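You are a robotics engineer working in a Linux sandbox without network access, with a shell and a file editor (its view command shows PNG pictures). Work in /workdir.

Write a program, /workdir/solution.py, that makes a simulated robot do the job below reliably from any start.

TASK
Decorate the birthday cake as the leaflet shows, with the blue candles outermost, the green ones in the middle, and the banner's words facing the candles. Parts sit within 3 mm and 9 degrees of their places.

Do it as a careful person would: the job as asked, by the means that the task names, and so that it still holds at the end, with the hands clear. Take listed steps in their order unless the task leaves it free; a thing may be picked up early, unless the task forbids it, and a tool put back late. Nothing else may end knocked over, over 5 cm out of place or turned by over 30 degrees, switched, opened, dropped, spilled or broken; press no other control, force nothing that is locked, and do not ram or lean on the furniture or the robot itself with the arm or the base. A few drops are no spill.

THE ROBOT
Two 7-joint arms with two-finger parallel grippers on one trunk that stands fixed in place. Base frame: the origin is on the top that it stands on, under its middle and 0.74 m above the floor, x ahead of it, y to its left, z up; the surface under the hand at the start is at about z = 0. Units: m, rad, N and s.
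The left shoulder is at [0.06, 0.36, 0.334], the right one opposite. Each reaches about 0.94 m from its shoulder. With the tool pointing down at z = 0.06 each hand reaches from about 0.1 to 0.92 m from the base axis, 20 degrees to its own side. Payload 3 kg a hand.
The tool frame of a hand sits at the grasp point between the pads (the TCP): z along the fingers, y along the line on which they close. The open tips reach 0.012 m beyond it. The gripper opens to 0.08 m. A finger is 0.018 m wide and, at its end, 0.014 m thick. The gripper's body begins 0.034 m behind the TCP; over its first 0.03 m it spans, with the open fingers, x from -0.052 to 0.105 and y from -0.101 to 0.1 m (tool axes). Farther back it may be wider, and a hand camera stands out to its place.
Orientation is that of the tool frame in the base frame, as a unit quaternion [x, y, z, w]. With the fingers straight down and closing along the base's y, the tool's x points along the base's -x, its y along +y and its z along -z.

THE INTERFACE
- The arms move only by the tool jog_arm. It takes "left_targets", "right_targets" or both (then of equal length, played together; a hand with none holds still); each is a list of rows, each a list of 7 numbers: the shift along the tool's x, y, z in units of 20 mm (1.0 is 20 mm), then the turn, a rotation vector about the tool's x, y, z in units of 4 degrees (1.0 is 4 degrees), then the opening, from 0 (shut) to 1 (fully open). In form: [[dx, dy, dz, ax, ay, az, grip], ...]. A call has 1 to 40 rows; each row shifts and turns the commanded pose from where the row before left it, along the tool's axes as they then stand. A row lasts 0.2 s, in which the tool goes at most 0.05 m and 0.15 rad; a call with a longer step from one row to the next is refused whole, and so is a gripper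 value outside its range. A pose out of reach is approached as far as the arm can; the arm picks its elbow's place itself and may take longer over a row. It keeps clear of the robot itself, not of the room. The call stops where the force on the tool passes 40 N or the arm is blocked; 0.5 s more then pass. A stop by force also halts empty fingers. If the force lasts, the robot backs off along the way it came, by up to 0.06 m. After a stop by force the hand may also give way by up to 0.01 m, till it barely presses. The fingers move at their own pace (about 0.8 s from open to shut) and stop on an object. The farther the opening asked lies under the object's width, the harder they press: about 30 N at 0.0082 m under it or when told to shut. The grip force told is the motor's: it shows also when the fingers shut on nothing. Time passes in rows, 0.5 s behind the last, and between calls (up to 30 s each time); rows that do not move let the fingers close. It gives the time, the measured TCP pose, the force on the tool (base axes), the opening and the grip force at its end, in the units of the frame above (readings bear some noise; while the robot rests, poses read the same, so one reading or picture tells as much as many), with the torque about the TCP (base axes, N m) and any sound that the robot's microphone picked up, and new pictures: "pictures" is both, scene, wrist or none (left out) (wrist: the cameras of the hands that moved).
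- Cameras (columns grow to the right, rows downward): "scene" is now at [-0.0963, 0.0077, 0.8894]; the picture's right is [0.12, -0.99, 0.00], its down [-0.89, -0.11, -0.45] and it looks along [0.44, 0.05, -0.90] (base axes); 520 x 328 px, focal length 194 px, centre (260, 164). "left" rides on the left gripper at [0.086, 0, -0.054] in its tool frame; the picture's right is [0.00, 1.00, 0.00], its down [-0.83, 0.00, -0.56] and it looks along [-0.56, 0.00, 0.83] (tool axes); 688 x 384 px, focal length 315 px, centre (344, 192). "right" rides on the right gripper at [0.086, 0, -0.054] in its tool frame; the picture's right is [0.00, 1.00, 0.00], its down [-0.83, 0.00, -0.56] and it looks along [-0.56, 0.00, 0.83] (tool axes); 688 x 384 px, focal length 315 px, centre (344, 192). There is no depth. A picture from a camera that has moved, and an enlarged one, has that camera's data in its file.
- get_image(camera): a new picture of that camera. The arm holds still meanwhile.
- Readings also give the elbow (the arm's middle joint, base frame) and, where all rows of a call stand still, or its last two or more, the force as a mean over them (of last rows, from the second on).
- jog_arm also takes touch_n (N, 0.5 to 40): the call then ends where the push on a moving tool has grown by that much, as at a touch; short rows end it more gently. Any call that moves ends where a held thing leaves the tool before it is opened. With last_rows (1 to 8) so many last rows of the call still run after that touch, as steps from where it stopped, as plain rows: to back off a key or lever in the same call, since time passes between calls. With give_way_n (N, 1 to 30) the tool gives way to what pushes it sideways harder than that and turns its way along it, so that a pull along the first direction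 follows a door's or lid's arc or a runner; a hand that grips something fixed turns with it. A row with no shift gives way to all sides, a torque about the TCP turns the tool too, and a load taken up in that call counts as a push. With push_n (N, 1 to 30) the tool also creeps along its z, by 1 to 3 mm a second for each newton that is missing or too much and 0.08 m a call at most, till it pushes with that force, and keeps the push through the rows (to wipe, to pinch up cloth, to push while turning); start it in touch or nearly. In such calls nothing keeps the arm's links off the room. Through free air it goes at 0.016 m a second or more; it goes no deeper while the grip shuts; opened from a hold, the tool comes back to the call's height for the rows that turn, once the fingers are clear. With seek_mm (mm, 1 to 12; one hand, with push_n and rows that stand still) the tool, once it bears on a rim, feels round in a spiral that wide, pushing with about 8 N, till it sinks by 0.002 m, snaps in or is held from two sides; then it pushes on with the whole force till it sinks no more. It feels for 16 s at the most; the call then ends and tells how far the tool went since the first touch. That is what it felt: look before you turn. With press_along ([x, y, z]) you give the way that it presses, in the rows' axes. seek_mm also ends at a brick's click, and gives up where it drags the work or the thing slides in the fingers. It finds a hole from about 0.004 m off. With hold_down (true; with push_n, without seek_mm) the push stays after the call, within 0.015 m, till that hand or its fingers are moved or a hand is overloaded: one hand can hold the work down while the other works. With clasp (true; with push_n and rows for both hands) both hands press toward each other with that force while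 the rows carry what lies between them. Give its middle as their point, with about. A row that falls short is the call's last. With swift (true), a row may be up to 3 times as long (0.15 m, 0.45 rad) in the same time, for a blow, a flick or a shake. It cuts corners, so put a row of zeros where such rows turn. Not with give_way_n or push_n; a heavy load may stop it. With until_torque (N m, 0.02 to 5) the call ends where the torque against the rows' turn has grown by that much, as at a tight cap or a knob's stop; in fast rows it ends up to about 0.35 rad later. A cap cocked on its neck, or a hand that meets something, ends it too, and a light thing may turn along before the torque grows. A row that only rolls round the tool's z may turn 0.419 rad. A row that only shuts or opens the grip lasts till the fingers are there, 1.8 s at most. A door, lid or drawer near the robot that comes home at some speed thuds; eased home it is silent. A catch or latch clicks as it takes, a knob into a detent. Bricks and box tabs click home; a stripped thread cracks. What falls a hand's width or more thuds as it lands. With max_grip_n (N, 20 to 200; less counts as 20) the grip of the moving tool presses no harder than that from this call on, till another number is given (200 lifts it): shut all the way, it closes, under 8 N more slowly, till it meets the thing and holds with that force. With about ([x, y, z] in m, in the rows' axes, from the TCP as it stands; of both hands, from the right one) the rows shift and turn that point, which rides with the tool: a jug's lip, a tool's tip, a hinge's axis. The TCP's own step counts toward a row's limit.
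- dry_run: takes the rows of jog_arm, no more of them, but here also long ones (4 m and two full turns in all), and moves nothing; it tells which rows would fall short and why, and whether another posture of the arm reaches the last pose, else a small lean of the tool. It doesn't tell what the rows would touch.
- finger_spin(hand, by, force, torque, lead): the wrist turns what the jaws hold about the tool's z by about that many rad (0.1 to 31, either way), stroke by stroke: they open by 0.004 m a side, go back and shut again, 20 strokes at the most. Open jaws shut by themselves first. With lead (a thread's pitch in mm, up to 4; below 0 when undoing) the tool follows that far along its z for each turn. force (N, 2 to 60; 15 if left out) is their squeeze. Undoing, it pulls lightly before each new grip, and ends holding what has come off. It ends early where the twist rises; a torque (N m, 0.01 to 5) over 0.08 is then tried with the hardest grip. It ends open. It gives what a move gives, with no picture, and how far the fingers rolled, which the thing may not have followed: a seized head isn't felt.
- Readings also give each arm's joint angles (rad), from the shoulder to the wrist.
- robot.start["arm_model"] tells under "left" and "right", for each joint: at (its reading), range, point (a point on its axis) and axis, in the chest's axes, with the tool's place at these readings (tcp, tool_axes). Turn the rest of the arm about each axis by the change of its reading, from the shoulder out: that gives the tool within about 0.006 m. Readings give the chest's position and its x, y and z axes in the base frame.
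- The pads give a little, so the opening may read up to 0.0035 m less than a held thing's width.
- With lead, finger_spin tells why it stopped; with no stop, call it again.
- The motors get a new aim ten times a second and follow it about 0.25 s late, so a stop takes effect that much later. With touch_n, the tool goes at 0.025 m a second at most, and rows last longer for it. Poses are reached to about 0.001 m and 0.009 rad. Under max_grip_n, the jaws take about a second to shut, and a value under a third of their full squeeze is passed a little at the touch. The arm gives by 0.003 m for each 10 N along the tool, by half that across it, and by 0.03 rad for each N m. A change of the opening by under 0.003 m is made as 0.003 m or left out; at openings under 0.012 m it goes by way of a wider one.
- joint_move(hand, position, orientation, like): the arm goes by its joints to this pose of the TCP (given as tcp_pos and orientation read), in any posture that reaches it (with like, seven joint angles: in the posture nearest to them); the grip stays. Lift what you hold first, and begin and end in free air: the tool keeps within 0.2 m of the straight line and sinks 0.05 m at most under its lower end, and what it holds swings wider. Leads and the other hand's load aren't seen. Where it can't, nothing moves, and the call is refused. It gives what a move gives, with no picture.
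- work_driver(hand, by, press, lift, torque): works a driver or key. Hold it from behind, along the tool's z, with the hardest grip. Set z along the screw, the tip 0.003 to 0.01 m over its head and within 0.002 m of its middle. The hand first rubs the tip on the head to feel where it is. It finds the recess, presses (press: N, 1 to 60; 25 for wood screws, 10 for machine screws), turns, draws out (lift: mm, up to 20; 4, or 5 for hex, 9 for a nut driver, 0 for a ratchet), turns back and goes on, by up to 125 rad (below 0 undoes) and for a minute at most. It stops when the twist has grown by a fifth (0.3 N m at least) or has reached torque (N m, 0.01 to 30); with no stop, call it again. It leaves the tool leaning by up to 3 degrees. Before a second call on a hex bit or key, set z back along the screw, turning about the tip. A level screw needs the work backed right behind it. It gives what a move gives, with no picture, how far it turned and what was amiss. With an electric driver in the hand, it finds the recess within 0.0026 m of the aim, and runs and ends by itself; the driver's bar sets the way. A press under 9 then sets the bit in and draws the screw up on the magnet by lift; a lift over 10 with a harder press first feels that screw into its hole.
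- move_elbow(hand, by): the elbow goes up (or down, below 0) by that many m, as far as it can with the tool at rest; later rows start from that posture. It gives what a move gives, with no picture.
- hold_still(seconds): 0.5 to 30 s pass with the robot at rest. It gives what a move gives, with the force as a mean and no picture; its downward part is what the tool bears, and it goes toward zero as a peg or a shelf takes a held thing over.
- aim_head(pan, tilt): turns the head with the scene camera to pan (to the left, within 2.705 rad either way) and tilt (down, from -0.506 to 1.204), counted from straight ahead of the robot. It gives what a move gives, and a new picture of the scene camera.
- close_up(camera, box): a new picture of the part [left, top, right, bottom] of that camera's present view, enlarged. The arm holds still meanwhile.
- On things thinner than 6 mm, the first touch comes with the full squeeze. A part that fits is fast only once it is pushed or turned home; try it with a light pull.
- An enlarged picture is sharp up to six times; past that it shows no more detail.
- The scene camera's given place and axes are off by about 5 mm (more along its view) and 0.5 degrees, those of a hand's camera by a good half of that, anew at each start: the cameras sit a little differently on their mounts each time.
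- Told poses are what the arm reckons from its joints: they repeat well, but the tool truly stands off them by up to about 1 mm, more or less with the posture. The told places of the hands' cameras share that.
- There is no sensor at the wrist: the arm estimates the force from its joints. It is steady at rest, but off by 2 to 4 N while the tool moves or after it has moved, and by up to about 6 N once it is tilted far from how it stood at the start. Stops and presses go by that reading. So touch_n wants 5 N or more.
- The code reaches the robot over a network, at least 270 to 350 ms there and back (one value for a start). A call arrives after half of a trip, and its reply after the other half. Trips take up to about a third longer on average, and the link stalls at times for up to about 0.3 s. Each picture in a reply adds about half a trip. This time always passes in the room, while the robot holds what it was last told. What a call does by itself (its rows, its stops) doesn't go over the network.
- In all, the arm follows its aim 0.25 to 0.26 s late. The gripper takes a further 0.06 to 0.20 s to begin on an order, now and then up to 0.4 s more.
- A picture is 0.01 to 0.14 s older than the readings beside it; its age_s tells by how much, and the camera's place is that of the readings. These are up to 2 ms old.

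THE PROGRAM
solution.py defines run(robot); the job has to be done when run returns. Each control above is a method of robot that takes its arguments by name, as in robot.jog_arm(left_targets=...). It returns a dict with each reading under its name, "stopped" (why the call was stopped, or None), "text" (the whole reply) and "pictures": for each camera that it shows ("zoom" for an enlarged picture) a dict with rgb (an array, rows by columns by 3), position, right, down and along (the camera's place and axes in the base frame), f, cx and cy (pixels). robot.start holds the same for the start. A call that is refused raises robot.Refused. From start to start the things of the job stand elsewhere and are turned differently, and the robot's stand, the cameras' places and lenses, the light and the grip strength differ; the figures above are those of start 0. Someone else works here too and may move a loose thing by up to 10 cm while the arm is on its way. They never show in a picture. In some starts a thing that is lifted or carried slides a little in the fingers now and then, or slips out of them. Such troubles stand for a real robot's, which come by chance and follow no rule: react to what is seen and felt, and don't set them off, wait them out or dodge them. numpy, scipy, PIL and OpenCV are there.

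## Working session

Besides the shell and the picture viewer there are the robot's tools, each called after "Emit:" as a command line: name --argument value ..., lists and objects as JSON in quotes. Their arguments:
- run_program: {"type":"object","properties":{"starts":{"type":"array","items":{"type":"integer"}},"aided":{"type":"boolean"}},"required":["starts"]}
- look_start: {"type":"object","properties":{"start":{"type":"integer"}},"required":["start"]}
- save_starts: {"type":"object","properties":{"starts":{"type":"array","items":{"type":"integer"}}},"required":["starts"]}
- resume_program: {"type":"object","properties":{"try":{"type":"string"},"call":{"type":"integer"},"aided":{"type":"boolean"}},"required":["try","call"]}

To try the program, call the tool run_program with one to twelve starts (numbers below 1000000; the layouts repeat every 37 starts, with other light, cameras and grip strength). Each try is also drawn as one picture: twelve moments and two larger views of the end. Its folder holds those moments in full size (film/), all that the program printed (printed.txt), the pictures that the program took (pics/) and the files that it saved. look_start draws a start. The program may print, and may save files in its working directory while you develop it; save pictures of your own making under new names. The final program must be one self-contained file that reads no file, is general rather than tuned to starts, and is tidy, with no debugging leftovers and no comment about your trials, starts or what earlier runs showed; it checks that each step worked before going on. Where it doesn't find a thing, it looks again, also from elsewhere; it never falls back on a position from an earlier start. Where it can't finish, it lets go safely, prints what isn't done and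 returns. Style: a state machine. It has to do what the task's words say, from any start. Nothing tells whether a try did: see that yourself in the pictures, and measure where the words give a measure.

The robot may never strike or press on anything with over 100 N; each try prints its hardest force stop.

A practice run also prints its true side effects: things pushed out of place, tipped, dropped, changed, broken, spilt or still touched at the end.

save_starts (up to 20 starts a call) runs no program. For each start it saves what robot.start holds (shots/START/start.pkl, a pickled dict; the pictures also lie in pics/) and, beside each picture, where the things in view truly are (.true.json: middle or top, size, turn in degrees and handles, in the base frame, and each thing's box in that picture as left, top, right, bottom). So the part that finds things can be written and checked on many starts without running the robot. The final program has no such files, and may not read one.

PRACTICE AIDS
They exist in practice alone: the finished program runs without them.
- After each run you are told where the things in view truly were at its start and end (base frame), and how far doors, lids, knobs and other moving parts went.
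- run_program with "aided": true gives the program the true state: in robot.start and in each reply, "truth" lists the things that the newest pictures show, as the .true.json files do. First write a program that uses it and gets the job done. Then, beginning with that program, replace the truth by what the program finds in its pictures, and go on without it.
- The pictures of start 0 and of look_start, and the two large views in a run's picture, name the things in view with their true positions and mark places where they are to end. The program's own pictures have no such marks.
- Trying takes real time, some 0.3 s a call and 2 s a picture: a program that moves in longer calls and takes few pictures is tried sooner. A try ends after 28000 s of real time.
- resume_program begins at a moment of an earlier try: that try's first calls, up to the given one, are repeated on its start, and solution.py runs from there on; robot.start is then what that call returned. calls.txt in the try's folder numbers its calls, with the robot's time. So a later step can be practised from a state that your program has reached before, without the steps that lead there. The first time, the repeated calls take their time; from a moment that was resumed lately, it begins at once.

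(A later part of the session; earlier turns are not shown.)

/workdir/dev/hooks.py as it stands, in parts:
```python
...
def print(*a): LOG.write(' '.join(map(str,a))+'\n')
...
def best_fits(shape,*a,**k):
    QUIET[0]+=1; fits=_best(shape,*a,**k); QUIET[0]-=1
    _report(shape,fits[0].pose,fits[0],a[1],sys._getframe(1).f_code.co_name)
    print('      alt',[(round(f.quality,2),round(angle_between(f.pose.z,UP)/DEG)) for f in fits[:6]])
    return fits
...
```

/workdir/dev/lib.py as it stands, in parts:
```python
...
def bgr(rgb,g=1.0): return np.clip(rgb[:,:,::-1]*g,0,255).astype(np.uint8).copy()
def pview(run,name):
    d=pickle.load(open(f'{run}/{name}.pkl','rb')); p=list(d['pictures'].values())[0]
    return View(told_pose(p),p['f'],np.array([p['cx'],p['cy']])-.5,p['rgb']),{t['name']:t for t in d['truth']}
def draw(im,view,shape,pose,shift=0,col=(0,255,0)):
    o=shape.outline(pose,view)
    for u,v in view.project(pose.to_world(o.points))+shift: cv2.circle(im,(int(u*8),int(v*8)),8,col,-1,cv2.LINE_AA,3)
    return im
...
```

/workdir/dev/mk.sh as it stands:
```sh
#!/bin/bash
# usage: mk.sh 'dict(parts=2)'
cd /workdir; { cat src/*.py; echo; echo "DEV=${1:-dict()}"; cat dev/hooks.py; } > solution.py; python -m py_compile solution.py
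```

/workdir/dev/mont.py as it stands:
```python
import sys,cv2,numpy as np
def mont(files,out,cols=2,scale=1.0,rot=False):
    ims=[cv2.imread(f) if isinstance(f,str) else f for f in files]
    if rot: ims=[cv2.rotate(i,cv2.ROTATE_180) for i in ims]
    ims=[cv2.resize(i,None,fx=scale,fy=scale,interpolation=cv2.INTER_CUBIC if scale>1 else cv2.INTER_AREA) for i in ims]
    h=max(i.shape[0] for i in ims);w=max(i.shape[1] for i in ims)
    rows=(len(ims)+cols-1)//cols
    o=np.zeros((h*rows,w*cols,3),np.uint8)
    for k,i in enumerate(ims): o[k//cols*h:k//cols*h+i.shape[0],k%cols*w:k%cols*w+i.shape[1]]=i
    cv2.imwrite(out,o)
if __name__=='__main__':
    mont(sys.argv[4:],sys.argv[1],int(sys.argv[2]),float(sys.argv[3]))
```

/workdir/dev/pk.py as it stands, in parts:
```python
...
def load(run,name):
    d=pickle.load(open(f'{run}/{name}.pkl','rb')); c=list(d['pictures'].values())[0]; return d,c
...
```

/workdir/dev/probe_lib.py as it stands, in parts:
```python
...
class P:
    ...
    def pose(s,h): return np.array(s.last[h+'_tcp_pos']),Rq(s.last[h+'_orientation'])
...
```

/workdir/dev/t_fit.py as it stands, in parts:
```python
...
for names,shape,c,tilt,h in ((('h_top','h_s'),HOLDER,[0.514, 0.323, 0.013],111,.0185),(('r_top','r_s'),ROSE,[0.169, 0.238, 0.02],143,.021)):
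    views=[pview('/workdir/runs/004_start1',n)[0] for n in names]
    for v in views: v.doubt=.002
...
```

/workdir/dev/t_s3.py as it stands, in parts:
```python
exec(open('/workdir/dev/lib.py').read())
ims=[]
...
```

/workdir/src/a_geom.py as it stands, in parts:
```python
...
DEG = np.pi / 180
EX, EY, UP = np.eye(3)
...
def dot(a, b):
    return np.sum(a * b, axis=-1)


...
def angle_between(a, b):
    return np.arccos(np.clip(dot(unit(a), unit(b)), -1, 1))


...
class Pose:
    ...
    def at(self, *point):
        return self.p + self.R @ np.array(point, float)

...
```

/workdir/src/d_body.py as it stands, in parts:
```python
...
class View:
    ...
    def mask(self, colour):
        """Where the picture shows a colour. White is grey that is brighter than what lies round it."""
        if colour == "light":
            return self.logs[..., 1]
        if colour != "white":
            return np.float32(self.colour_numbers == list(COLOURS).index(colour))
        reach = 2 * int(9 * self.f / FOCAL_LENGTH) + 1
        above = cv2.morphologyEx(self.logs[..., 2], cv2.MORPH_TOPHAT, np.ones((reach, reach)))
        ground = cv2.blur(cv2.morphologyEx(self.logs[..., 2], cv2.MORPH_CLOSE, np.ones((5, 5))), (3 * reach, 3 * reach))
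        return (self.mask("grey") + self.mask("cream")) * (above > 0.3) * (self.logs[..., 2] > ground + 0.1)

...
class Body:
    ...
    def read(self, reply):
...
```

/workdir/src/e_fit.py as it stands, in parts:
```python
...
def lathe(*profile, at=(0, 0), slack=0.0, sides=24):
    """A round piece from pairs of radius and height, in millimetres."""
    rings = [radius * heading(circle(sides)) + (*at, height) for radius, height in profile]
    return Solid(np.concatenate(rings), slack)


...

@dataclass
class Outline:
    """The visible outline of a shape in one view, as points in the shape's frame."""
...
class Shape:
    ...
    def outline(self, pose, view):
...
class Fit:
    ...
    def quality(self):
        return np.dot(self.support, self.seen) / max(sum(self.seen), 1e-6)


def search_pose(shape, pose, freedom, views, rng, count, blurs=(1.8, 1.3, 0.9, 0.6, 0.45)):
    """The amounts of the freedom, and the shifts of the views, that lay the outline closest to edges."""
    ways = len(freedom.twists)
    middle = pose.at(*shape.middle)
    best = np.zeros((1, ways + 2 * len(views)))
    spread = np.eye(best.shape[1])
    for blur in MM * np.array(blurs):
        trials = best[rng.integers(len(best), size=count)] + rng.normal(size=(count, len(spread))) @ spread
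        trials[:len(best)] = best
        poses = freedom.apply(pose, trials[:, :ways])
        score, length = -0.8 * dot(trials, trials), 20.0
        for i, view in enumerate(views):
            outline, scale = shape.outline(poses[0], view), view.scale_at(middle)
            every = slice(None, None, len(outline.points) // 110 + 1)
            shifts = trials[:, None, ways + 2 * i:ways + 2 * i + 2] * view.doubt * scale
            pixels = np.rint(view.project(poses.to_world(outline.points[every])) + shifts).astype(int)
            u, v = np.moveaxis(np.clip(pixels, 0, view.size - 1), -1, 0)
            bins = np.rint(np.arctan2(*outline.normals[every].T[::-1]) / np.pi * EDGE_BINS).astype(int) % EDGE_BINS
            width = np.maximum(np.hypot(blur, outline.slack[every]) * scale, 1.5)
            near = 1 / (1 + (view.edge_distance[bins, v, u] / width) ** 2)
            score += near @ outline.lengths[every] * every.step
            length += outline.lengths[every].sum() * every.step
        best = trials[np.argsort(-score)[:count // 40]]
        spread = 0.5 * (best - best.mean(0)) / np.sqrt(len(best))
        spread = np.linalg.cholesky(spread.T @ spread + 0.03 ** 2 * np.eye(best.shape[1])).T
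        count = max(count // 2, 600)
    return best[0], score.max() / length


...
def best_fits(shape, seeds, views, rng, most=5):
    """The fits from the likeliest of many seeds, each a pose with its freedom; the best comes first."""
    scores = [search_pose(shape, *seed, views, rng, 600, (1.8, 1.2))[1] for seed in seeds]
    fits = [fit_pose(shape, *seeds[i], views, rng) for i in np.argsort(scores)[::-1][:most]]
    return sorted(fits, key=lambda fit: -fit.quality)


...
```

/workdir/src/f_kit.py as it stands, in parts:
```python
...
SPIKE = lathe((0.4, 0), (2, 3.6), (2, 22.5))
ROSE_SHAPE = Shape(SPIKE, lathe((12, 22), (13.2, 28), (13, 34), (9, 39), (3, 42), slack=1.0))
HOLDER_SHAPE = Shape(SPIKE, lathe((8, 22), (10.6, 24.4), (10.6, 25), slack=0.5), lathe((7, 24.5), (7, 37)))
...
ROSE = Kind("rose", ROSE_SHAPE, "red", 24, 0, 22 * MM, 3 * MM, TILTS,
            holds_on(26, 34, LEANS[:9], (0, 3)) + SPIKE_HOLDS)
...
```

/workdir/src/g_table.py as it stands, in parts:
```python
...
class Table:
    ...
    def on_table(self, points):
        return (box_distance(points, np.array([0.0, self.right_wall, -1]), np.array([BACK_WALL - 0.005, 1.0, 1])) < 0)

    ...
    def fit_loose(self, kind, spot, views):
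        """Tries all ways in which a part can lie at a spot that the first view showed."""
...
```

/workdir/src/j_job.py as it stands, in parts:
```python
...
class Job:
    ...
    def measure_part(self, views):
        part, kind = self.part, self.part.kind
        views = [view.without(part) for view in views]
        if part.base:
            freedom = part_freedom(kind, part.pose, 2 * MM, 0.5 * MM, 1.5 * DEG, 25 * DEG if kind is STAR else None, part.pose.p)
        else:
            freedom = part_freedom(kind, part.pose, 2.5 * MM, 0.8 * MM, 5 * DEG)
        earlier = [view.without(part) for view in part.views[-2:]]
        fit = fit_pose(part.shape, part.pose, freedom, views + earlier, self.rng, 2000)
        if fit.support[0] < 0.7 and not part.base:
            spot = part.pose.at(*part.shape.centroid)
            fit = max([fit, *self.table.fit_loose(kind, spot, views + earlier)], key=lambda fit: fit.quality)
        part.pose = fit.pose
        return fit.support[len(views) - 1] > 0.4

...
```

```bash
cd /workdir; ls runs/008_start3; cut -c1-190 runs/008_start3/log.txt | sed -n '1,200p'; tail -32 runs/008_start4/log.txt | cut -c1-190 | head -22
```

```text
calls.txt
film
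film.png
fits
log.txt
pics
printed.txt
solution.py
states
== prepare call=0 t=0 real=0 cpu=1 pics=0 seat=None
    [1] jog left n=3 d=[  0.    0.  -96.9] g=80.0 open=80.0 F=[ 0.3  0.4 -1. ] 
    [2] jog right n=4 d=[   0.     0.  -159.9] g=80.0 open=80.0 F=[ 0.8 -1.2  0.2] 
== survey call=2 t=3 real=3 cpu=1 pics=0 seat=None
    [3] move right [ 382.1 -386.3  479.9] dq=0.01 open=80.0 
  fit#1 calibrate_camera pads q=0.61 sup=[0.59, 0.63] seen=[97, 97] strain=1.6 d=[-1.1 -0.2 -2.2] rot=0.3 at=[-1.1 -0.2  1.1] tilt=0.2
    [7] move left [393.2   5.4 491.2] dq=0.21 open=80.0 
  fit#2 calibrate_camera pads q=0.64 sup=[0.65, 0.63] seen=[96, 99] strain=2.4 d=[ 5.5  2.3 -4.3] rot=0.1 at=[ 5.5  2.3 -1. ] tilt=0.1
  fit#3 fit_cake hole q=0.98 sup=[0.98] seen=[192] strain=2.6 d=[0. 0. 0.] rot=0.0 at=[310.3 108.6  86. ] tilt=0.0
      alt [(np.float64(0.98), 0), (np.float64(0.98), 0), (np.float64(0.98), 0), (np.float64(0.41), 0)]
    [12] move left [354.6 334.2 486.1] dq=0.00 open=80.0 
  fit#4 refit_board board q=0.94 sup=[0.95, 0.93, 0.95] seen=[761, 759, 357] strain=2.1 d=[ 0.   2.2 -0.7] rot=0.3 at=[ 376.  -245.2   11.3] tilt=0.0
  fit#5 other_board board q=0.95 sup=[0.0, 0.95, 0.95] seen=[0, 778, 739] strain=2.6 d=[0. 0. 0.] rot=0.0 at=[356.1 353.2  14.8] tilt=0.0
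      alt [(np.float64(0.95), 0), (np.float64(0.52), 0)]
  fit#6 fit_loose rose q=0.79 sup=[0.79] seen=[88] strain=0.9 d=[0. 0. 0.] rot=0.0 at=[381.2 483.4  21.2] tilt=15.2
      alt [(np.float64(0.79), 15), (np.float64(0.78), 14), (np.float64(0.77), 142), (np.float64(0.75), 149), (np.float64(0.74), 15), (np.float64(0.74), 18)]
  fit#7 fit_loose rose q=0.86 sup=[0.86] seen=[88] strain=1.8 d=[0. 0. 0.] rot=0.0 at=[226.3 316.   21.3] tilt=16.9
      alt [(np.float64(0.86), 17), (np.float64(0.86), 21), (np.float64(0.85), 15), (np.float64(0.85), 137), (np.float64(0.82), 22), (np.float64(0.81), 24)]
  fit#8 fit_loose rose q=0.83 sup=[0.83] seen=[114] strain=0.9 d=[0. 0. 0.] rot=0.0 at=[574.8 296.9  21.4] tilt=173.1
      alt [(np.float64(0.83), 173), (np.float64(0.82), 173), (np.float64(0.82), 173), (np.float64(0.81), 173), (np.float64(0.81), 11), (np.float64(0.81), 10)]
  fit#9 fit_loose candle holder q=0.87 sup=[0.87] seen=[103] strain=1.5 d=[0. 0. 0.] rot=0.0 at=[366.3 468.5   7.6] tilt=67.7
      alt [(np.float64(0.87), 68), (np.float64(0.77), 85), (np.float64(0.75), 84), (np.float64(0.74), 84), (np.float64(0.74), 75), (np.float64(0.65), 44)]
  fit#10 fit_loose candle holder q=0.87 sup=[0.87] seen=[118] strain=3.5 d=[0. 0. 0.] rot=0.0 at=[455.  522.5  13.8] tilt=111.4
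      alt [(np.float64(0.87), 111), (np.float64(0.87), 111), (np.float64(0.86), 111), (np.float64(0.85), 111), (np.float64(0.78), 34), (np.float64(0.76), 34)]
  fit#11 fit_loose candle holder q=0.26 sup=[0.26] seen=[120] strain=3.9 d=[0. 0. 0.] rot=0.0 at=[363.2 167.7 104.5] tilt=134.2
      alt [(np.float64(0.26), 134), (np.float64(0.25), 90), (np.float64(0.25), 40), (np.float64(0.24), 80), (np.float64(0.23), 41), (np.float64(0.21), 31)]
  fit#12 fit_loose candle holder q=0.87 sup=[0.87] seen=[119] strain=2.3 d=[0. 0. 0.] rot=0.0 at=[178.3 467.8  12.6] tilt=108.8
      alt [(np.float64(0.87), 109), (np.float64(0.87), 109), (np.float64(0.87), 109), (np.float64(0.86), 109), (np.float64(0.76), 38), (np.float64(0.76), 38)]
  fit#13 fit_loose candle holder q=0.88 sup=[0.88] seen=[107] strain=3.0 d=[0. 0. 0.] rot=0.0 at=[590.5 366.9   7.8] tilt=68.8
      alt [(np.float64(0.88), 69), (np.float64(0.87), 68), (np.float64(0.87), 69), (np.float64(0.87), 69), (np.float64(0.79), 45), (np.float64(0.77), 21)]
  fit#14 fit_loose candle holder q=0.41 sup=[0.41] seen=[90] strain=2.6 d=[0. 0. 0.] rot=0.0 at=[379.7 142.9 100.7] tilt=37.1
      alt [(np.float64(0.41), 37), (np.float64(0.4), 141), (np.float64(0.37), 17), (np.float64(0.37), 16), (np.float64(0.34), 20), (np.float64(0.31), 17)]
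  fit#15 fit_loose candle holder q=0.37 sup=[0.37] seen=[107] strain=2.6 d=[0. 0. 0.] rot=0.0 at=[382.9  90.3  93.6] tilt=64.3
      alt [(np.float64(0.37), 64), (np.float64(0.36), 85), (np.float64(0.33), 40), (np.float64(0.31), 42), (np.float64(0.31), 8), (np.float64(0.31), 8)]
  fit#16 fit_loose candle holder q=0.87 sup=[0.87] seen=[123] strain=2.7 d=[0. 0. 0.] rot=0.0 at=[619.9 276.4  12.8] tilt=108.6
      alt [(np.float64(0.87), 109), (np.float64(0.87), 108), (np.float64(0.87), 109), (np.float64(0.79), 43), (np.float64(0.78), 44), (np.float64(0.77), 42)]
  fit#17 fit_loose candle holder q=0.33 sup=[0.33] seen=[83] strain=1.8 d=[0. 0. 0.] rot=0.0 at=[363.   62.9 106.1] tilt=148.6
      alt [(np.float64(0.33), 149), (np.float64(0.31), 112), (np.float64(0.31), 92), (np.float64(0.29), 46), (np.float64(0.29), 136), (np.float64(0.24), 102)]
  fit#18 fit_loose candle holder q=0.27 sup=[0.27] seen=[113] strain=2.2 d=[0. 0. 0.] rot=0.0 at=[327.2  30.9  94.2] tilt=66.6
      alt [(np.float64(0.27), 67), (np.float64(0.26), 148), (np.float64(0.24), 14), (np.float64(0.22), 12), (np.float64(0.22), 13), (np.float64(0.2), 6)]
  fit#19 fit_loose candle holder q=0.32 sup=[0.32] seen=[102] strain=1.8 d=[0. 0. 0.] rot=0.0 at=[257.5  46.6 105.6] tilt=167.8
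      alt [(np.float64(0.32), 168), (np.float64(0.31), 71), (np.float64(0.3), 140), (np.float64(0.29), 10), (np.float64(0.26), 96), (np.float64(0.25), 4)]
  fit#20 fit_loose candle holder q=0.48 sup=[0.48] seen=[91] strain=3.8 d=[0. 0. 0.] rot=0.0 at=[13.6 10.6 19. ] tilt=158.6
      alt [(np.float64(0.48), 159), (np.float64(0.37), 136), (np.float64(0.35), 138), (np.float64(0.29), 88), (np.float64(0.29), 101), (np.float64(0.29), 92)]
== choose call=29 t=15 real=118 cpu=48 pics=24 seat=None
== search call=29 t=15 real=118 cpu=48 pics=24 seat=the red rose at (0, -14) mm
    [30] move left [456.4 125.2 326.4] dq=0.07 open=80.0 
  fit#21 fit_loose candle holder q=0.35 sup=[0.35] seen=[94] strain=1.1 d=[0. 0. 0.] rot=0.0 at=[249.5 164.2 105.6] tilt=168.9
      alt [(np.float64(0.35), 169), (np.float64(0.35), 169), (np.float64(0.34), 169), (np.float64(0.33), 46), (np.float64(0.31), 169), (np.float64(0.3), 170)]
  fit#22 fit_loose candle holder q=0.94 sup=[0.94] seen=[122] strain=3.4 d=[0. 0. 0.] rot=0.0 at=[469.7 124.1  15.6] tilt=112.6
      alt [(np.float64(0.94), 113), (np.float64(0.94), 111), (np.float64(0.91), 112), (np.float64(0.91), 112), (np.float64(0.84), 78), (np.float64(0.84), 79)]
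== choose call=33 t=70 real=131 cpu=54 pics=27 seat=the red rose at (0, -14) mm
== plan call=33 t=70 real=135 cpu=58 pics=27 seat=the red rose at (0, -14) mm
== approach call=33 t=70 real=136 cpu=58 pics=27 seat=the red rose at (0, -14) mm
  reach left w=26 lean=0 cost=0.9 at=[385.2 481.8  36.9] z=[-0.24, 0.1, -0.96]
    [34] move left [397.3 476.9 135.2] dq=0.10 open=80.0 
    [35] jog left n=1 d=[0. 0. 0.] g=36.0 open=36.1 F=[ 1.5 -1.6  0.5] 
  fit#23 refit_board board q=0.96 sup=[0.96] seen=[179] strain=1.0 d=[ 1.   2.1 -0.2] rot=0.0 at=[357.  355.3  14.5] tilt=0.0
  fit#24 measure_part rose q=0.81 sup=[0.92, 0.7] seen=[90, 88] strain=3.2 d=[ 2.6 -5.8  0. ] rot=6.8 at=[383.9 477.6  21.3] tilt=14.4
    [38] jog left n=2 d=[ -2.4 -15.4  47.5] g=36.0 open=36.1 F=[-0.5 -0.3 -0.2] 
  fit#25 measure_part rose q=0.83 sup=[0.91, 0.87, 0.7] seen=[91, 95, 88] strain=3.0 d=[ 1.3 -1.7 -0.4] rot=1.7 at=[385.2 476.   20.9] tilt=13.2
    [40] jog left n=10 d=[ 1.4 -0.5 49.4] g=36.0 open=36.1 F=[ 1.6 -1.3  1.1] 
    [41] jog left n=1 d=[0. 0. 0.] g=0.0 open=2.7 F=[ 1.1 -1.5  1.3] 
    [42] jog left n=1 d=[0. 0. 0.] g=36.0 open=35.9 F=[ 1.3 -1.4  1. ] 
    [43] jog left n=4 d=[ -1.8   0.7 -48.2] g=36.0 open=35.9 F=[-1.2  0.1 -0.8] 
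!! TROUBLE the left hand did not get hold of the rose (2.7 mm)
== recover call=43 t=98 real=158 cpu=59 pics=30 seat=the red rose at (0, -14) mm
== choose call=43 t=98 real=158 cpu=59 pics=30 seat=the red rose at (0, -14) mm
== plan call=43 t=98 real=162 cpu=63 pics=30 seat=the red rose at (0, -14) mm
== approach call=43 t=98 real=162 cpu=64 pics=30 seat=the red rose at (0, -14) mm
  reach left w=26 lean=0 cost=0.7 at=[388.8 476.6  36.7] z=[-0.22, -0.04, -0.97]
    [44] move left [400.1 478.4 135.4] dq=0.01 open=35.9 
    [45] jog left n=1 d=[0. 0. 0.] g=36.0 open=35.9 F=[ 1.2 -0.3 -1. ] 
  fit#26 refit_board board q=0.95 sup=[0.95] seen=[228] strain=0.3 d=[-0.1 -0.6 -0. ] rot=0.1 at=[356.9 354.8  15. ] tilt=0.0
  fit#27 measure_part rose q=0.82 sup=[0.92, 0.72] seen=[89, 94] strain=3.1 d=[1.5 2.5 0.5] rot=6.1 at=[386.7 478.4  21.4] tilt=18.3
    [48] jog left n=2 d=[ -4.6 -20.4  47.4] g=36.0 open=35.9 F=[-1.9  0.   0.5] 
  fit#28 measure_part rose q=0.87 sup=[0.93, 0.92, 0.77] seen=[89, 90, 94] strain=4.4 d=[ 1.4  1.2 -1.1] rot=6.9 at=[388.1 479.7  20.4] tilt=20.7
    [50] jog left n=11 d=[ 3.7 -2.9 50.4] g=36.0 open=35.9 F=[ 0.6  0.4 -0.8] 
    [51] jog left n=1 d=[0. 0. 0.] g=0.0 open=0.0 F=[ 0.4  0.3 -0.8] 
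    [52] jog left n=1 d=[0. 0. 0.] g=36.0 open=35.9 F=[ 0.5  0.1 -0.9] 
    [53] jog left n=4 d=[ -5.3   2.9 -50.1] g=36.0 open=35.9 F=[ 0.1 -0.7 -0.1] 
!! TROUBLE the left hand did not get hold of the rose (0.0 mm)
      alt [(np.float64(0.94), 112), (np.float64(0.93), 111), (np.float64(0.93), 111), (np.float64(0.92), 111), (np.float64(0.87), 85), (np.float64(0.87), 84)]
  fit#22 fit_loose candle holder q=0.62 sup=[0.62] seen=[80] strain=4.2 d=[0. 0. 0.] rot=0.0 at=[ 397.3 -108.3   17.6] tilt=131.0
      alt [(np.float64(0.62), 131), (np.float64(0.32), 75), (np.float64(0.32), 82), (np.float64(0.3), 29), (np.float64(0.3), 111), (np.float64(0.26), 67)]
== choose call=33 t=68 real=136 cpu=56 pics=27 seat=the red rose at (0, -14) mm
== plan call=33 t=68 real=139 cpu=58 pics=27 seat=the red rose at (0, -14) mm
== approach call=33 t=68 real=140 cpu=60 pics=27 seat=the red rose at (0, -14) mm
  reach left w=26 lean=0 cost=0.7 at=[412.  -79.1  36.8] z=[-0.29, -0.26, -0.92]
    [34] move left [426.2 -66.2 132.9] dq=0.00 open=79.9 
    [35] jog left n=1 d=[0. 0. 0.] g=36.0 open=36.3 F=[ 0.7  2.7 -1.5] 
  fit#23 refit_board board q=0.96 sup=[0.96] seen=[129] strain=1.1 d=[ 1.8 -2.5  0. ] rot=0.0 at=[356.8  56.3  14.8] tilt=0.0
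  fit#24 measure_part rose q=0.84 sup=[0.86, 0.83] seen=[85, 108] strain=1.6 d=[ 0.7 -3.5 -0.1] rot=0.5 at=[408.1 -86.7  21.7] tilt=22.8
    [38] jog left n=2 d=[ 1.4 17.5 47.4] g=36.0 open=36.3 F=[ 2.2  3.5 -1.8] 
  fit#25 measure_part rose q=0.80 sup=[0.86, 0.72, 0.82] seen=[84, 90, 107] strain=2.9 d=[ 0.1 -0.9 -1.6] rot=1.0 at=[408.2 -87.6  20. ] tilt=22.1
    [40] jog left n=11 d=[-0.1  0.6 52.1] g=36.0 open=36.3 F=[-0.4  1.5 -1.8] stopped in row 5 (left hand): the force on the tool changed by as much as was asked; the commanded pose now lies
    [41] jog left n=1 d=[0. 0. 0.] g=42.3 open=42.2 F=[-0.1  1.6 -1.8] 
    [42] jog left n=2 d=[ -0.3  -0.3 -18.2] g=42.3 open=42.2 F=[ 1.2  4.  -0.5] 
!! TROUBLE the left hand did not get hold of the rose (36.3 mm)
== recover call=42 t=95 real=160 cpu=61 pics=30 seat=the red rose at (0, -14) mm
== choose call=42 t=95 real=160 cpu=61 pics=30 seat=the red rose at (0, -14) mm
== plan call=42 t=95 real=162 cpu=63 pics=30 seat=the red rose at (0, -14) mm
== approach call=42 t=95 real=163 cpu=64 pics=30 seat=the red rose at (0, -14) mm
  reach left w=26 lean=0 cost=0.6 at=[412.5 -83.3  35.1] z=[-0.27, -0.27, -0.93]
```

```bash
cd /workdir; cat > dev/fm.py <<'E'
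import sys,cv2,numpy as np
# fm.py run n n n ...  -> v/a.png ; packs the fit overlays into rows of tiles
run=sys.argv[1]; tiles=[]; sc=0.66; cols=3
for n in sys.argv[2:]:
    if n[0]=='s': sc=float(n[1:]); cols=int(1400/688/sc+.3); continue
    im=cv2.imread(f'/workdir/runs/{run}/fits/{int(n):03d}.jpg')
    tiles+=[cv2.resize(im[:,i:i+688],None,fx=sc,fy=sc,interpolation=cv2.INTER_AREA) for i in range(0,im.shape[1],688)]
while len(tiles)%cols: tiles.append(tiles[0]*0)
cv2.imwrite('/workdir/v/a.png',np.vstack([np.hstack(tiles[i:i+cols]) for i in range(0,len(tiles),cols)]))
E
python dev/fm.py 008_start3 6 7 8 25 9 10 11 28
```

```text
(no output)
```

View /workdir/v/a.png

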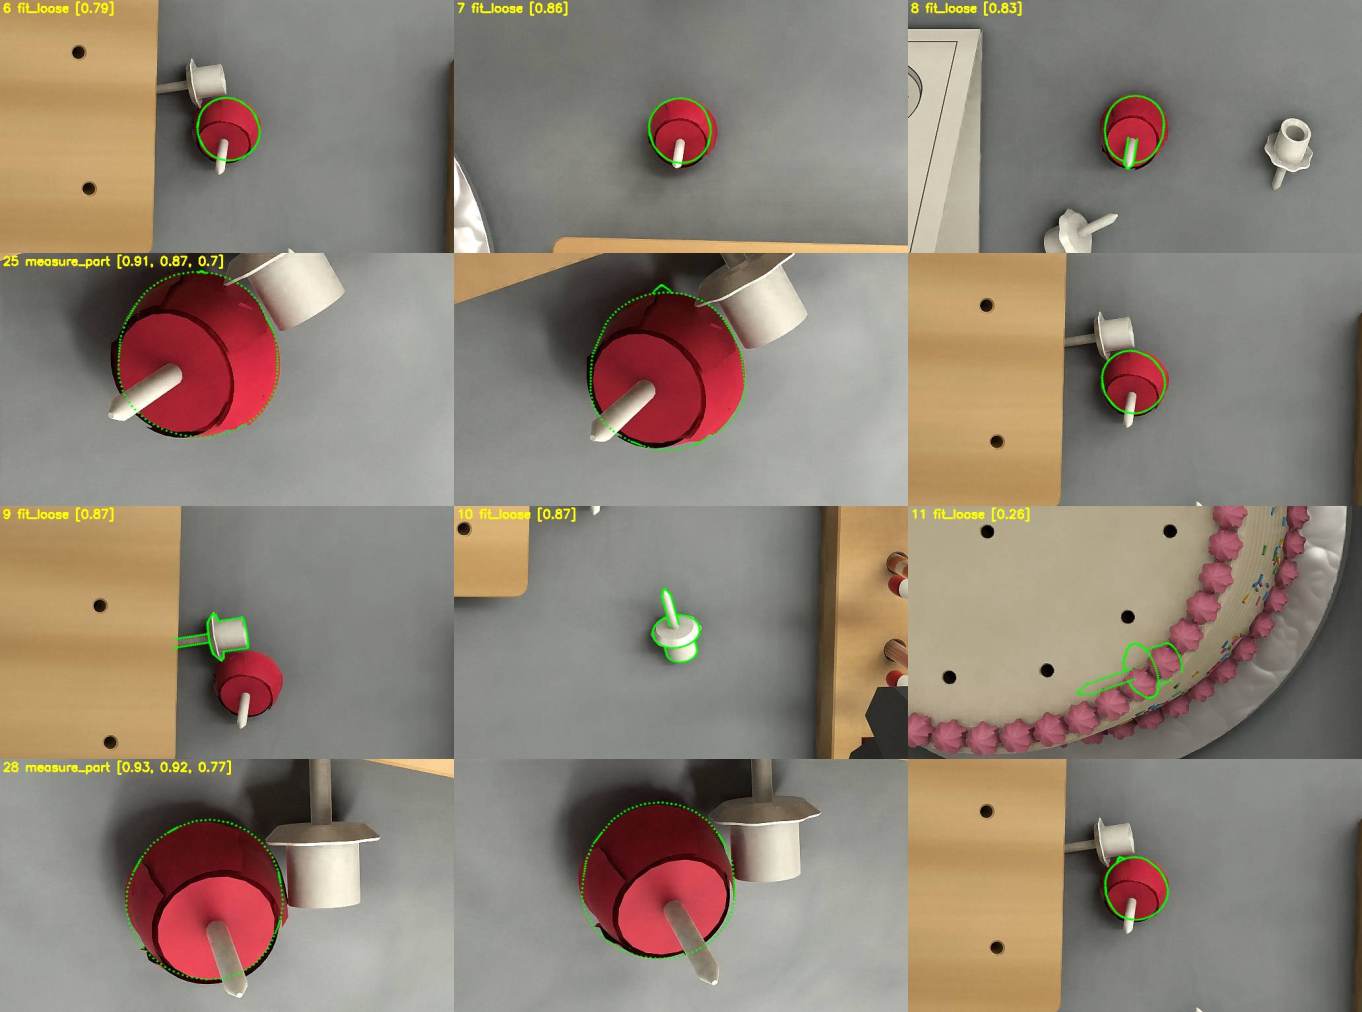

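```bash
cd /workdir; cat > dev/t_rose.py <<'E'
exec(open('/workdir/dev/lib.py').read())
rng=np.random.default_rng(0)
def pic(run,n):
    f=glob.glob(f'runs/{run}/pics/{n:03d}_*.png')[0]; j=json.load(open(f[:-4]+'.json'))
    return f,j
S=Shape(SPIKE,lathe((9.7,22),(12,25),(14,34),(13,37),(8,41),(3,42),slack=.7))
ims=[]
views=[pview('/workdir/runs/004_start1',n)[0] for n in ('r_top','r_s')]
tb=Table(rng); tb.ground=lambda p:[0.]
import dataclasses
K=dataclasses.replace(ROSE,shape=S)
for v in views: v.doubt=.002
fits=tb.fit_loose(K,np.array([.169,.238,.015]),views)
for f in fits: print(f.quality,f.seen,angle_between(f.pose.z,UP)/DEG,f.pose.at(0,0,.021))
f=max(fits,key=lambda f:np.dot(f.support,f.seen))
for v,sh in zip(views,f.shifts):
    ims.append(draw(bgr(v.rgb,1.6),v,S,f.pose,sh))
mont(ims,'v/a.png',2,1.1)
print(os.listdir('runs/008_start3/pics')[:6])
E
python dev/t_rose.py
```

```text
0.0 [0. 0.] 175.00000000000009 [0.1609 0.2379 0.0212]
0.0 [0. 0.] 175.00000000000009 [0.1612 0.2382 0.0212]
0.0 [0. 0.] 175.00000000000009 [0.1617 0.2384 0.0212]
0.0 [0. 0.] 175.0 [0.1623 0.2382 0.0212]
0.0 [0. 0.] 175.0 [0.1626 0.2379 0.0212]
0.0 [0. 0.] 175.00000000000009 [0.1628 0.2373 0.0212]
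0.0 [0. 0.] 175.00000000000009 [0.1626 0.2368 0.0212]
0.0 [0. 0.] 175.00000000000009 [0.1623 0.2364 0.0212]
['031_zoom.json', '064_zoom.json', '004_zoom.png', '013_zoom.json', '022_zoom.json', '048_left.png']
```

View /workdir/v/a.png

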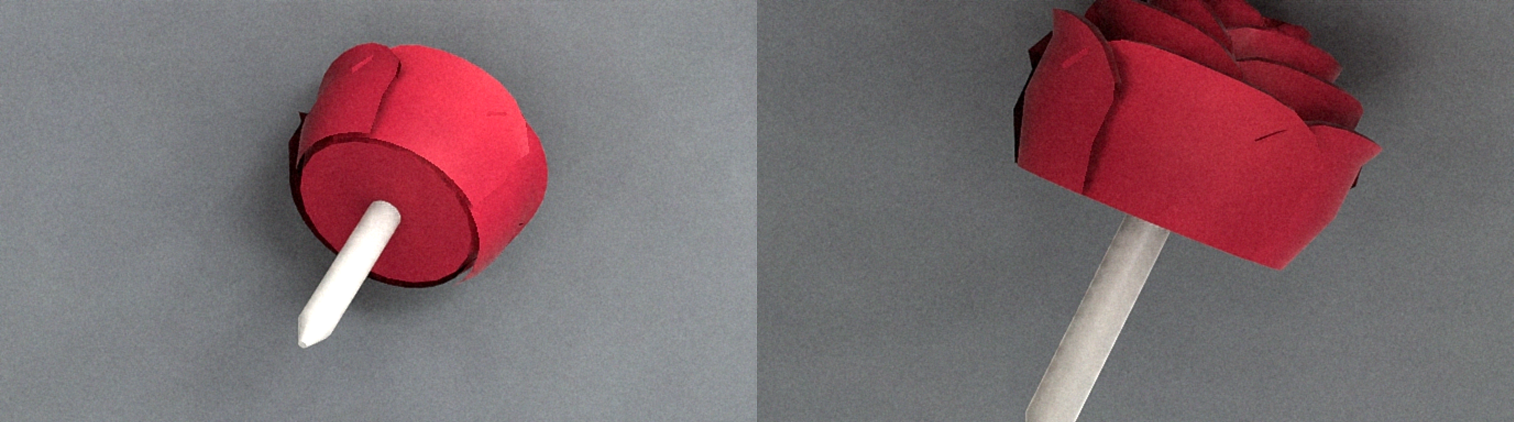

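```bash
cd /workdir; python - <<'E'
p='/workdir/src/f_kit.py'; s=open(p).read()
s=s.replace("lathe((12, 22), (13.2, 28), (13, 34), (9, 39), (3, 42), slack=1.0)","lathe((11.4, 22), (13.4, 28), (13.6, 34), (9.5, 39), (5, 41.5), slack=0.8)")
open(p,'w').write(s)
p='/workdir/src/e_fit.py'; s=open(p).read()
s=s.replace('''        return np.dot(self.support, self.seen) / max(sum(self.seen), 1e-6)
''','''        return np.dot(self.support, self.seen) / max(sum(self.seen), 1e-6)

    @property
    def evidence(self):
        """Grows with the length of outline that is borne out, and shrinks with what is not."""
        return (self.quality - CHANCE_SUPPORT) * sum(self.seen) - 0.3 * self.strain ** 2
''')
s=s.replace("@dataclass\nclass Fit:","CHANCE_SUPPORT = 0.4\n\n\n@dataclass\nclass Fit:")
s=s.replace("        score, length = -0.8 * dot(trials, trials), 20.0\n","        score = -0.8 * dot(trials, trials)\n")
s=s.replace("            score += near @ outline.lengths[every] * every.step\n            length += outline.lengths[every].sum() * every.step\n","            score += (near - CHANCE_SUPPORT) @ outline.lengths[every] * every.step\n")
s=s.replace("    return best[0], score.max() / length\n","    return best[0], score.max()\n")
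s=s.replace("key=lambda fit: -fit.quality)","key=lambda fit: -fit.evidence)")
open(p,'w').write(s)
p='/workdir/src/j_job.py'; s=open(p).read()
s=s.replace("key=lambda fit: fit.quality)","key=lambda fit: fit.evidence)")
open(p,'w').write(s)
p='/workdir/src/d_body.py'; s=open(p).read()
s=s.replace('return (self.mask("grey") + self.mask("cream")) * (above','return self.mask("grey") * (above')
open(p,'w').write(s)
p='/workdir/src/g_table.py'; s=open(p).read()
s=s.replace("np.array([0.0, self.right_wall, -1])","np.array([0.05, self.right_wall, -1])")
open(p,'w').write(s)
p='/workdir/dev/hooks.py'; s=open(p).read()
s=s.replace("print('      alt',[(round(f.quality,2),round(angle_between(f.pose.z,UP)/DEG)) for f in fits[:6]])","print('      alt',[(round(f.evidence),round(angle_between(f.pose.z,UP)/DEG)) for f in fits[:8]])")
open(p,'w').write(s)
E
dev/mk.sh 'dict(parts=4,troubles=2)'; nproc; ps aux --sort=-%cpu | head -5 | cut -c1-150
```

```text
2
USER       PID %CPU %MEM    VSZ   RSS TTY      STAT START   TIME COMMAND
root         1  0.4  0.3  65364 13068 ?        S<Ll 12:55   0:22 /process_api --firecracker-init --addr 0.0.0.0:2024 --max-ws-buffer-size 32768 --bloc
root       676  0.3  0.0      0     0 ?        I    12:55   0:19 [kdamond.0]
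root      1992  0.0  0.0      0     0 ?        I    13:53   0:00 [kworker/1:0-virtio_vsock]
```

Emit:
run_program --starts '[3,4]' --aided true

```text
start 3: the program ran to its end; ended at 78 s after 38 calls; force stops 0; side effects: ck rose0 is still touched; picture: runs/009_start3/film.png
truly, at the start (base frame, m): birthday cake middle [0.302, 0.108, 0.047], turned 95.0 degrees; sugar rose middle [0.229, 0.314, 0.02], turned -104.0 degrees; candle holder middle [0.59, 0.365, 0.008], turned 14.0 degrees; candle holder middle [0.62, 0.275, 0.012], turned -23.0 degrees; striped banner post middle [0.425, -0.155, 0.081], turned -76.0 degrees; striped banner post middle [0.46, -0.302, 0.081], turned -76.0 degrees; birthday banner middle [0.402, -0.239, 0.038], turned -76.0 degrees; gold star middle [0.438, -0.202, 0.048], turned -76.0 degrees; gold star middle [0.451, -0.256, 0.048], turned -76.0 degrees; candle stand middle [0.377, -0.246, 0.026], turned -76.0 degrees; cake leaflet middle [0.629, 0.016, 0.133], turned -90.0 degrees
truly, at the end (base frame, m): birthday cake middle [0.302, 0.108, 0.047], turned 95.0 degrees; sugar rose middle [0.391, 0.484, 0.1], turned 90.0 degrees; sugar rose middle [0.229, 0.314, 0.02], turned -104.0 degrees; candle holder middle [0.456, 0.521, 0.013], turned -75.0 degrees; candle holder middle [0.18, 0.466, 0.012], turned 16.0 degrees; candle holder middle [0.47, 0.124, 0.013], turned 105.0 degrees; candle holder middle [0.338, 0.461, 0.013], turned 79.0 degrees; blue candle middle [0.357, -0.25, 0.043], turned -76.0 degrees; yellow candle middle [0.3, -0.202, 0.043], turned -76.0 degrees; green candle middle [0.328, -0.319, 0.043], turned -76.0 degrees; green candle middle [0.343, -0.192, 0.043], turned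 -76.0 degrees; yellow candle middle [0.371, -0.309, 0.043], turned -76.0 degrees; blue candle middle [0.314, -0.261, 0.043], turned -76.0 degrees; striped banner post middle [0.425, -0.155, 0.081], turned -76.0 degrees; striped banner post middle [0.46, -0.302, 0.081], turned -76.0 degrees; birthday banner middle [0.402, -0.239, 0.038], turned -76.0 degrees
done 0 t=77 real=147 cpu=39 ['35:the left arm refused a move: it found no way there; nothing moved', '38:the left arm refused a move: it found no way there; nothing moved']

start 4: the program ran to its end; ended at 131 s after 69 calls; force stops 0; side effects: ck rose1 is still touched; picture: runs/009_start4/film.png
truly, at the start (base frame, m): birthday cake middle [0.261, -0.261, 0.047], turned 0.0 degrees; sugar rose middle [0.489, -0.146, 0.021], turned 14.0 degrees; sugar rose middle [0.406, -0.099, 0.02], turned -21.0 degrees; sugar rose middle [0.501, -0.237, 0.021], turned 34.0 degrees; candle holder middle [0.333, -0.08, 0.012], turned -7.0 degrees; candle holder middle [0.399, -0.365, 0.008], turned -136.0 degrees; candle holder middle [0.514, 0.117, 0.013], turned 97.0 degrees; striped banner post middle [0.356, -0.473, 0.081], turned -96.0 degrees; striped banner post middle [0.339, -0.623, 0.081], turned -96.0 degrees; birthday banner middle [0.306, -0.544, 0.038], turned -96.0 degrees; gold star middle [0.353, -0.521, 0.048], turned -96.0 degrees; gold star middle [0.347, -0.577, 0.048], turned -96.0 degrees; cake leaflet middle [0.625, -0.265, 0.133], turned -88.0 degrees; candle stand middle [0.28, -0.541, 0.026], turned -96.0 degrees; rose stand middle [0.357, 0.055, 0.015], turned -90.0 degrees
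truly, at the end (base frame, m): birthday cake middle [0.261, -0.261, 0.047], turned 0.0 degrees; sugar rose middle [0.489, -0.146, 0.021], turned 14.0 degrees; sugar rose middle [0.425, 0.147, 0.204], turned -27.0 degrees; candle holder middle [0.333, -0.08, 0.012], turned -7.0 degrees; candle holder middle [0.214, -0.047, 0.013], turned 64.0 degrees; candle holder middle [0.312, 0.217, 0.012], turned 170.0 degrees; candle holder middle [0.514, 0.117, 0.013], turned 97.0 degrees; candle holder middle [0.09, 0.021, 0.013], turned 109.0 degrees; birthday banner middle [0.306, -0.544, 0.038], turned -96.0 degrees; candy cane middle [0.427, 0.311, 0.044], turned -90.0 degrees; candy cane middle [0.467, 0.311, 0.044], turned -90.0 degrees; rose stand middle [0.357, 0.055, 0.015], turned -90.0 degrees; pointed tree cookie middle [0.512, 0.343, 0.054], turned -90.0 degrees; gingerbread fence middle [0.382, 0.343, 0.03], turned -90.0 degrees; snowman cookie middle [0.447, 0.39, 0.041], turned -90.0 degrees; garden cookie rack middle [0.447, 0.395, 0.009], turned -90.0 degrees
done 0 t=130 real=245 cpu=64 ['66:the left arm refused a move: it found no way there; nothing moved', '69:the left arm refused a move: it found no way there; nothing moved']
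```

```bash
cd /workdir; sed -n '/== plan/,$p' runs/009_start3/log.txt | cut -c1-200; echo; sed -n '/== plan/,$p' runs/009_start4/log.txt | cut -c1-200; tail -5 runs/009_start3/calls.txt | cut -c1-400
```

```text
== plan call=23 t=16 real=93 cpu=34 pics=18 seat=the red rose at (0, -14) mm
== approach call=23 t=16 real=94 cpu=35 pics=18 seat=the red rose at (0, -14) mm
  reach left w=4 lean=158 cost=3.8 at=[398.3 480.6  30.7] z=[-0.42, 0.01, -0.91]
    [24] move left [419.1 480.1 126.2] dq=0.01 open=80.0 
    [25] jog left n=1 d=[0. 0. 0.] g=16.0 open=15.8 F=[ 0.7 -0.2  0. ] 
  fit#15 refit_board board q=0.93 sup=[0.93] seen=[229] strain=2.7 d=[-4.8  1.3 -0.6] rot=0.0 at=[351.9 354.8  14.4] tilt=0.0
  fit#16 measure_part rose q=0.79 sup=[0.87, 0.72] seen=[90, 115] strain=0.7 d=[-0.3 -0.2  0.3] rot=1.1 at=[390.7 483.7  20.3] tilt=138.7
    [28] jog left n=2 d=[ 11.5 -17.7  45.1] g=16.0 open=15.8 F=[0.3 0.5 1. ] 
  fit#17 measure_part rose q=0.81 sup=[0.89, 0.84, 0.72] seen=[91, 95, 115] strain=0.8 d=[-0.   0.1 -0.1] rot=0.6 at=[390.7 483.8  20.3] tilt=139.1
    [30] jog left n=11 d=[-0.5  0.5 50.5] g=16.0 open=15.8 F=[0.5 0.8 0.9] 
    [31] jog left n=1 d=[0. 0. 0.] g=0.0 open=3.2 F=[ 0.   0.7 -0.2] 
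    [32] jog left n=8 d=[-18.4  28.2 -72.6] g=0.0 open=3.2 F=[ 0.4 -0.8 -0.8] 
== carry call=32 t=70 real=130 cpu=36 pics=21 seat=the red rose at (0, -14) mm
  fit#18 measure_held rose q=0.89 sup=[0.89] seen=[43] strain=2.1 d=[ 1.3 -2.4 -1.1] rot=5.7 at=[391.8 481.3  99.3] tilt=142.3
== hand_over call=33 t=70 real=132 cpu=36 pics=22 seat=the red rose at (0, -14) mm
    [34] jog right n=1 d=[0. 0. 0.] g=36.0 open=36.3 F=[0.2 1.7 0.7] 
!! TROUBLE the left arm refused a move: it found no way there; nothing moved
== recover call=35 t=74 real=139 cpu=38 pics=22 seat=the red rose at (0, -14) mm
== carry call=35 t=74 real=139 cpu=38 pics=22 seat=the red rose at (0, -14) mm
  fit#19 measure_held rose q=0.89 sup=[0.89] seen=[49] strain=1.0 d=[ 1.  -0.7  0.4] rot=2.0 at=[393.2 480.6  99.6] tilt=143.2
== hand_over call=36 t=74 real=141 cpu=38 pics=23 seat=the red rose at (0, -14) mm
    [37] jog right n=1 d=[0. 0. 0.] g=36.0 open=36.3 F=[0.2 1.7 0.7] 
!! TROUBLE the left arm refused a move: it found no way there; nothing moved

== plan call=39 t=72 real=156 cpu=55 pics=30 seat=the red rose at (0, -14) mm
== approach call=39 t=72 real=157 cpu=57 pics=30 seat=the red rose at (0, -14) mm
  reach right w=4 lean=114 cost=3.6 at=[402.3 -98.4  31.9] z=[-0.49, -0.06, -0.87]
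    [40] move left [357.9 534.  526.1] dq=0.01 open=79.9 
    [41] move right [426.6 -95.5 125.5] dq=0.01 open=79.9 
    [42] jog right n=1 d=[0. 0. 0.] g=16.0 open=16.3 F=[-0.2 -0.2  1.4] 
  fit#23 refit_board board q=0.90 sup=[0.9] seen=[515] strain=1.4 d=[ 1.8 -3.   0.3] rot=0.0 at=[356.6  56.3  15.1] tilt=0.0
  fit#24 measure_part rose q=0.79 sup=[0.8, 0.78] seen=[104, 139] strain=2.7 d=[ 0.3 -2.   1.6] rot=0.7 at=[406.8 -98.5  22.4] tilt=142.4
    [45] jog right n=2 d=[-22.3  -5.2  42. ] g=16.0 open=16.3 F=[1.9 2.6 0.7] 
  fit#25 measure_part rose q=0.83 sup=[0.85, 0.89, 0.76] seen=[105, 103, 139] strain=4.5 d=[-0.9 -0.8  2.8] rot=1.3 at=[405.9 -99.3  25.2] tilt=141.2
    [47] jog right n=10 d=[ 2.6 -0.7 48. ] g=16.0 open=16.3 F=[1.6 2.4 1.5] 
    [48] jog right n=1 d=[0. 0. 0.] g=0.0 open=3.0 F=[1.6 2.3 1.5] 
    [49] jog right n=8 d=[ 36.8   4.8 -70.9] g=0.0 open=3.0 F=[2.3 2.3 0.3] 
== carry call=49 t=101 real=184 cpu=58 pics=33 seat=the red rose at (0, -14) mm
  fit#26 measure_held rose q=0.88 sup=[0.88] seen=[5] strain=0.4 d=[-0.5 -0.3 -0.2] rot=0.0 at=[405.3 -99.4 105.2] tilt=141.7
== hand_over call=50 t=101 real=186 cpu=59 pics=34 seat=the red rose at (0, -14) mm
    [51] jog left n=1 d=[0. 0. 0.] g=36.0 open=36.3 F=[ 3.   0.6 -2. ] 
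    [52] move right [419.7 131.1 203.4] dq=0.00 open=3.0 
    [53] move left [465.6 221.2 224.7] dq=0.05 open=36.3 
  fit#27 measure_held rose q=0.92 sup=[0.93, 0.78] seen=[90, 5] strain=1.7 d=[-0.1  1.9 -1.4] rot=4.3 at=[422.7 144.9 203.6] tilt=81.8
    [56] jog left n=3 d=[-6.3 -0.9 42.5] g=36.0 open=36.3 F=[-0.9  2.9 -1.7] 
  fit#28 measure_held rose q=0.92 sup=[0.92, 0.94] seen=[92, 5] strain=1.6 d=[ 0.7  1.7 -0.2] rot=2.4 at=[423.4 146.7 203.5] tilt=80.6
    [59] jog left n=6 d=[ 1.  -0.9 28.8] g=36.0 open=36.3 F=[ 0.6  1.3 -3.3] 
    [60] jog left n=1 d=[0. 0. 0.] g=0.0 open=27.4 F=[-2.1  2.6 -0.9] 
    [61] jog right n=1 d=[0. 0. 0.] g=16.0 open=15.9 F=[ 0.8  0.2 -2. ] 
    [62] jog right n=4 d=[  0.1  -0.1 -50. ] g=16.0 open=15.9 F=[-0.2  2.9 -1.7] 
== carry call=62 t=121 real=222 cpu=61 pics=38 seat=the red rose at (0, -14) mm
  fit#29 measure_held rose q=0.89 sup=[0.89] seen=[86] strain=2.6 d=[2.3 1.1 2.3] rot=2.8 at=[425.7 147.8 205.7] tilt=77.9
== hand_over call=63 t=121 real=224 cpu=61 pics=39 seat=the red rose at (0, -14) mm
    [64] jog right n=1 d=[0. 0. 0.] g=16.0 open=15.9 F=[-0.2  2.9 -1.6] 
    [65] move right [ 421.8 -549.6  500.7] dq=0.00 open=15.9 
!! TROUBLE the left arm refused a move: it found no way there; nothing moved
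== recover call=66 t=127 real=237 cpu=62 pics=39 seat=the red rose at (0, -14) mm
== carry call=66 t=127 real=237 cpu=62 pics=39 seat=the red rose at (0, -14) mm
  fit#30 measure_held rose q=0.94 sup=[0.94] seen=[86] strain=1.8 d=[1.3 0.8 2. ] rot=0.0 at=[426.9 148.5 207.7] tilt=77.6
== hand_over call=67 t=127 real=238 cpu=63 pics=40 seat=the red rose at (0, -14) mm
    [68] jog right n=1 d=[0. 0. 0.] g=16.0 open=15.9 F=[-1.   0.1  0. ] 
!! TROUBLE the left arm refused a move: it found no way there; nothing moved
32 70.5 s jog_arm
33 70.9 s close_up
34 73.8 s jog_arm
35 74.8 s close_up
36 77.3 s jog_arm
```

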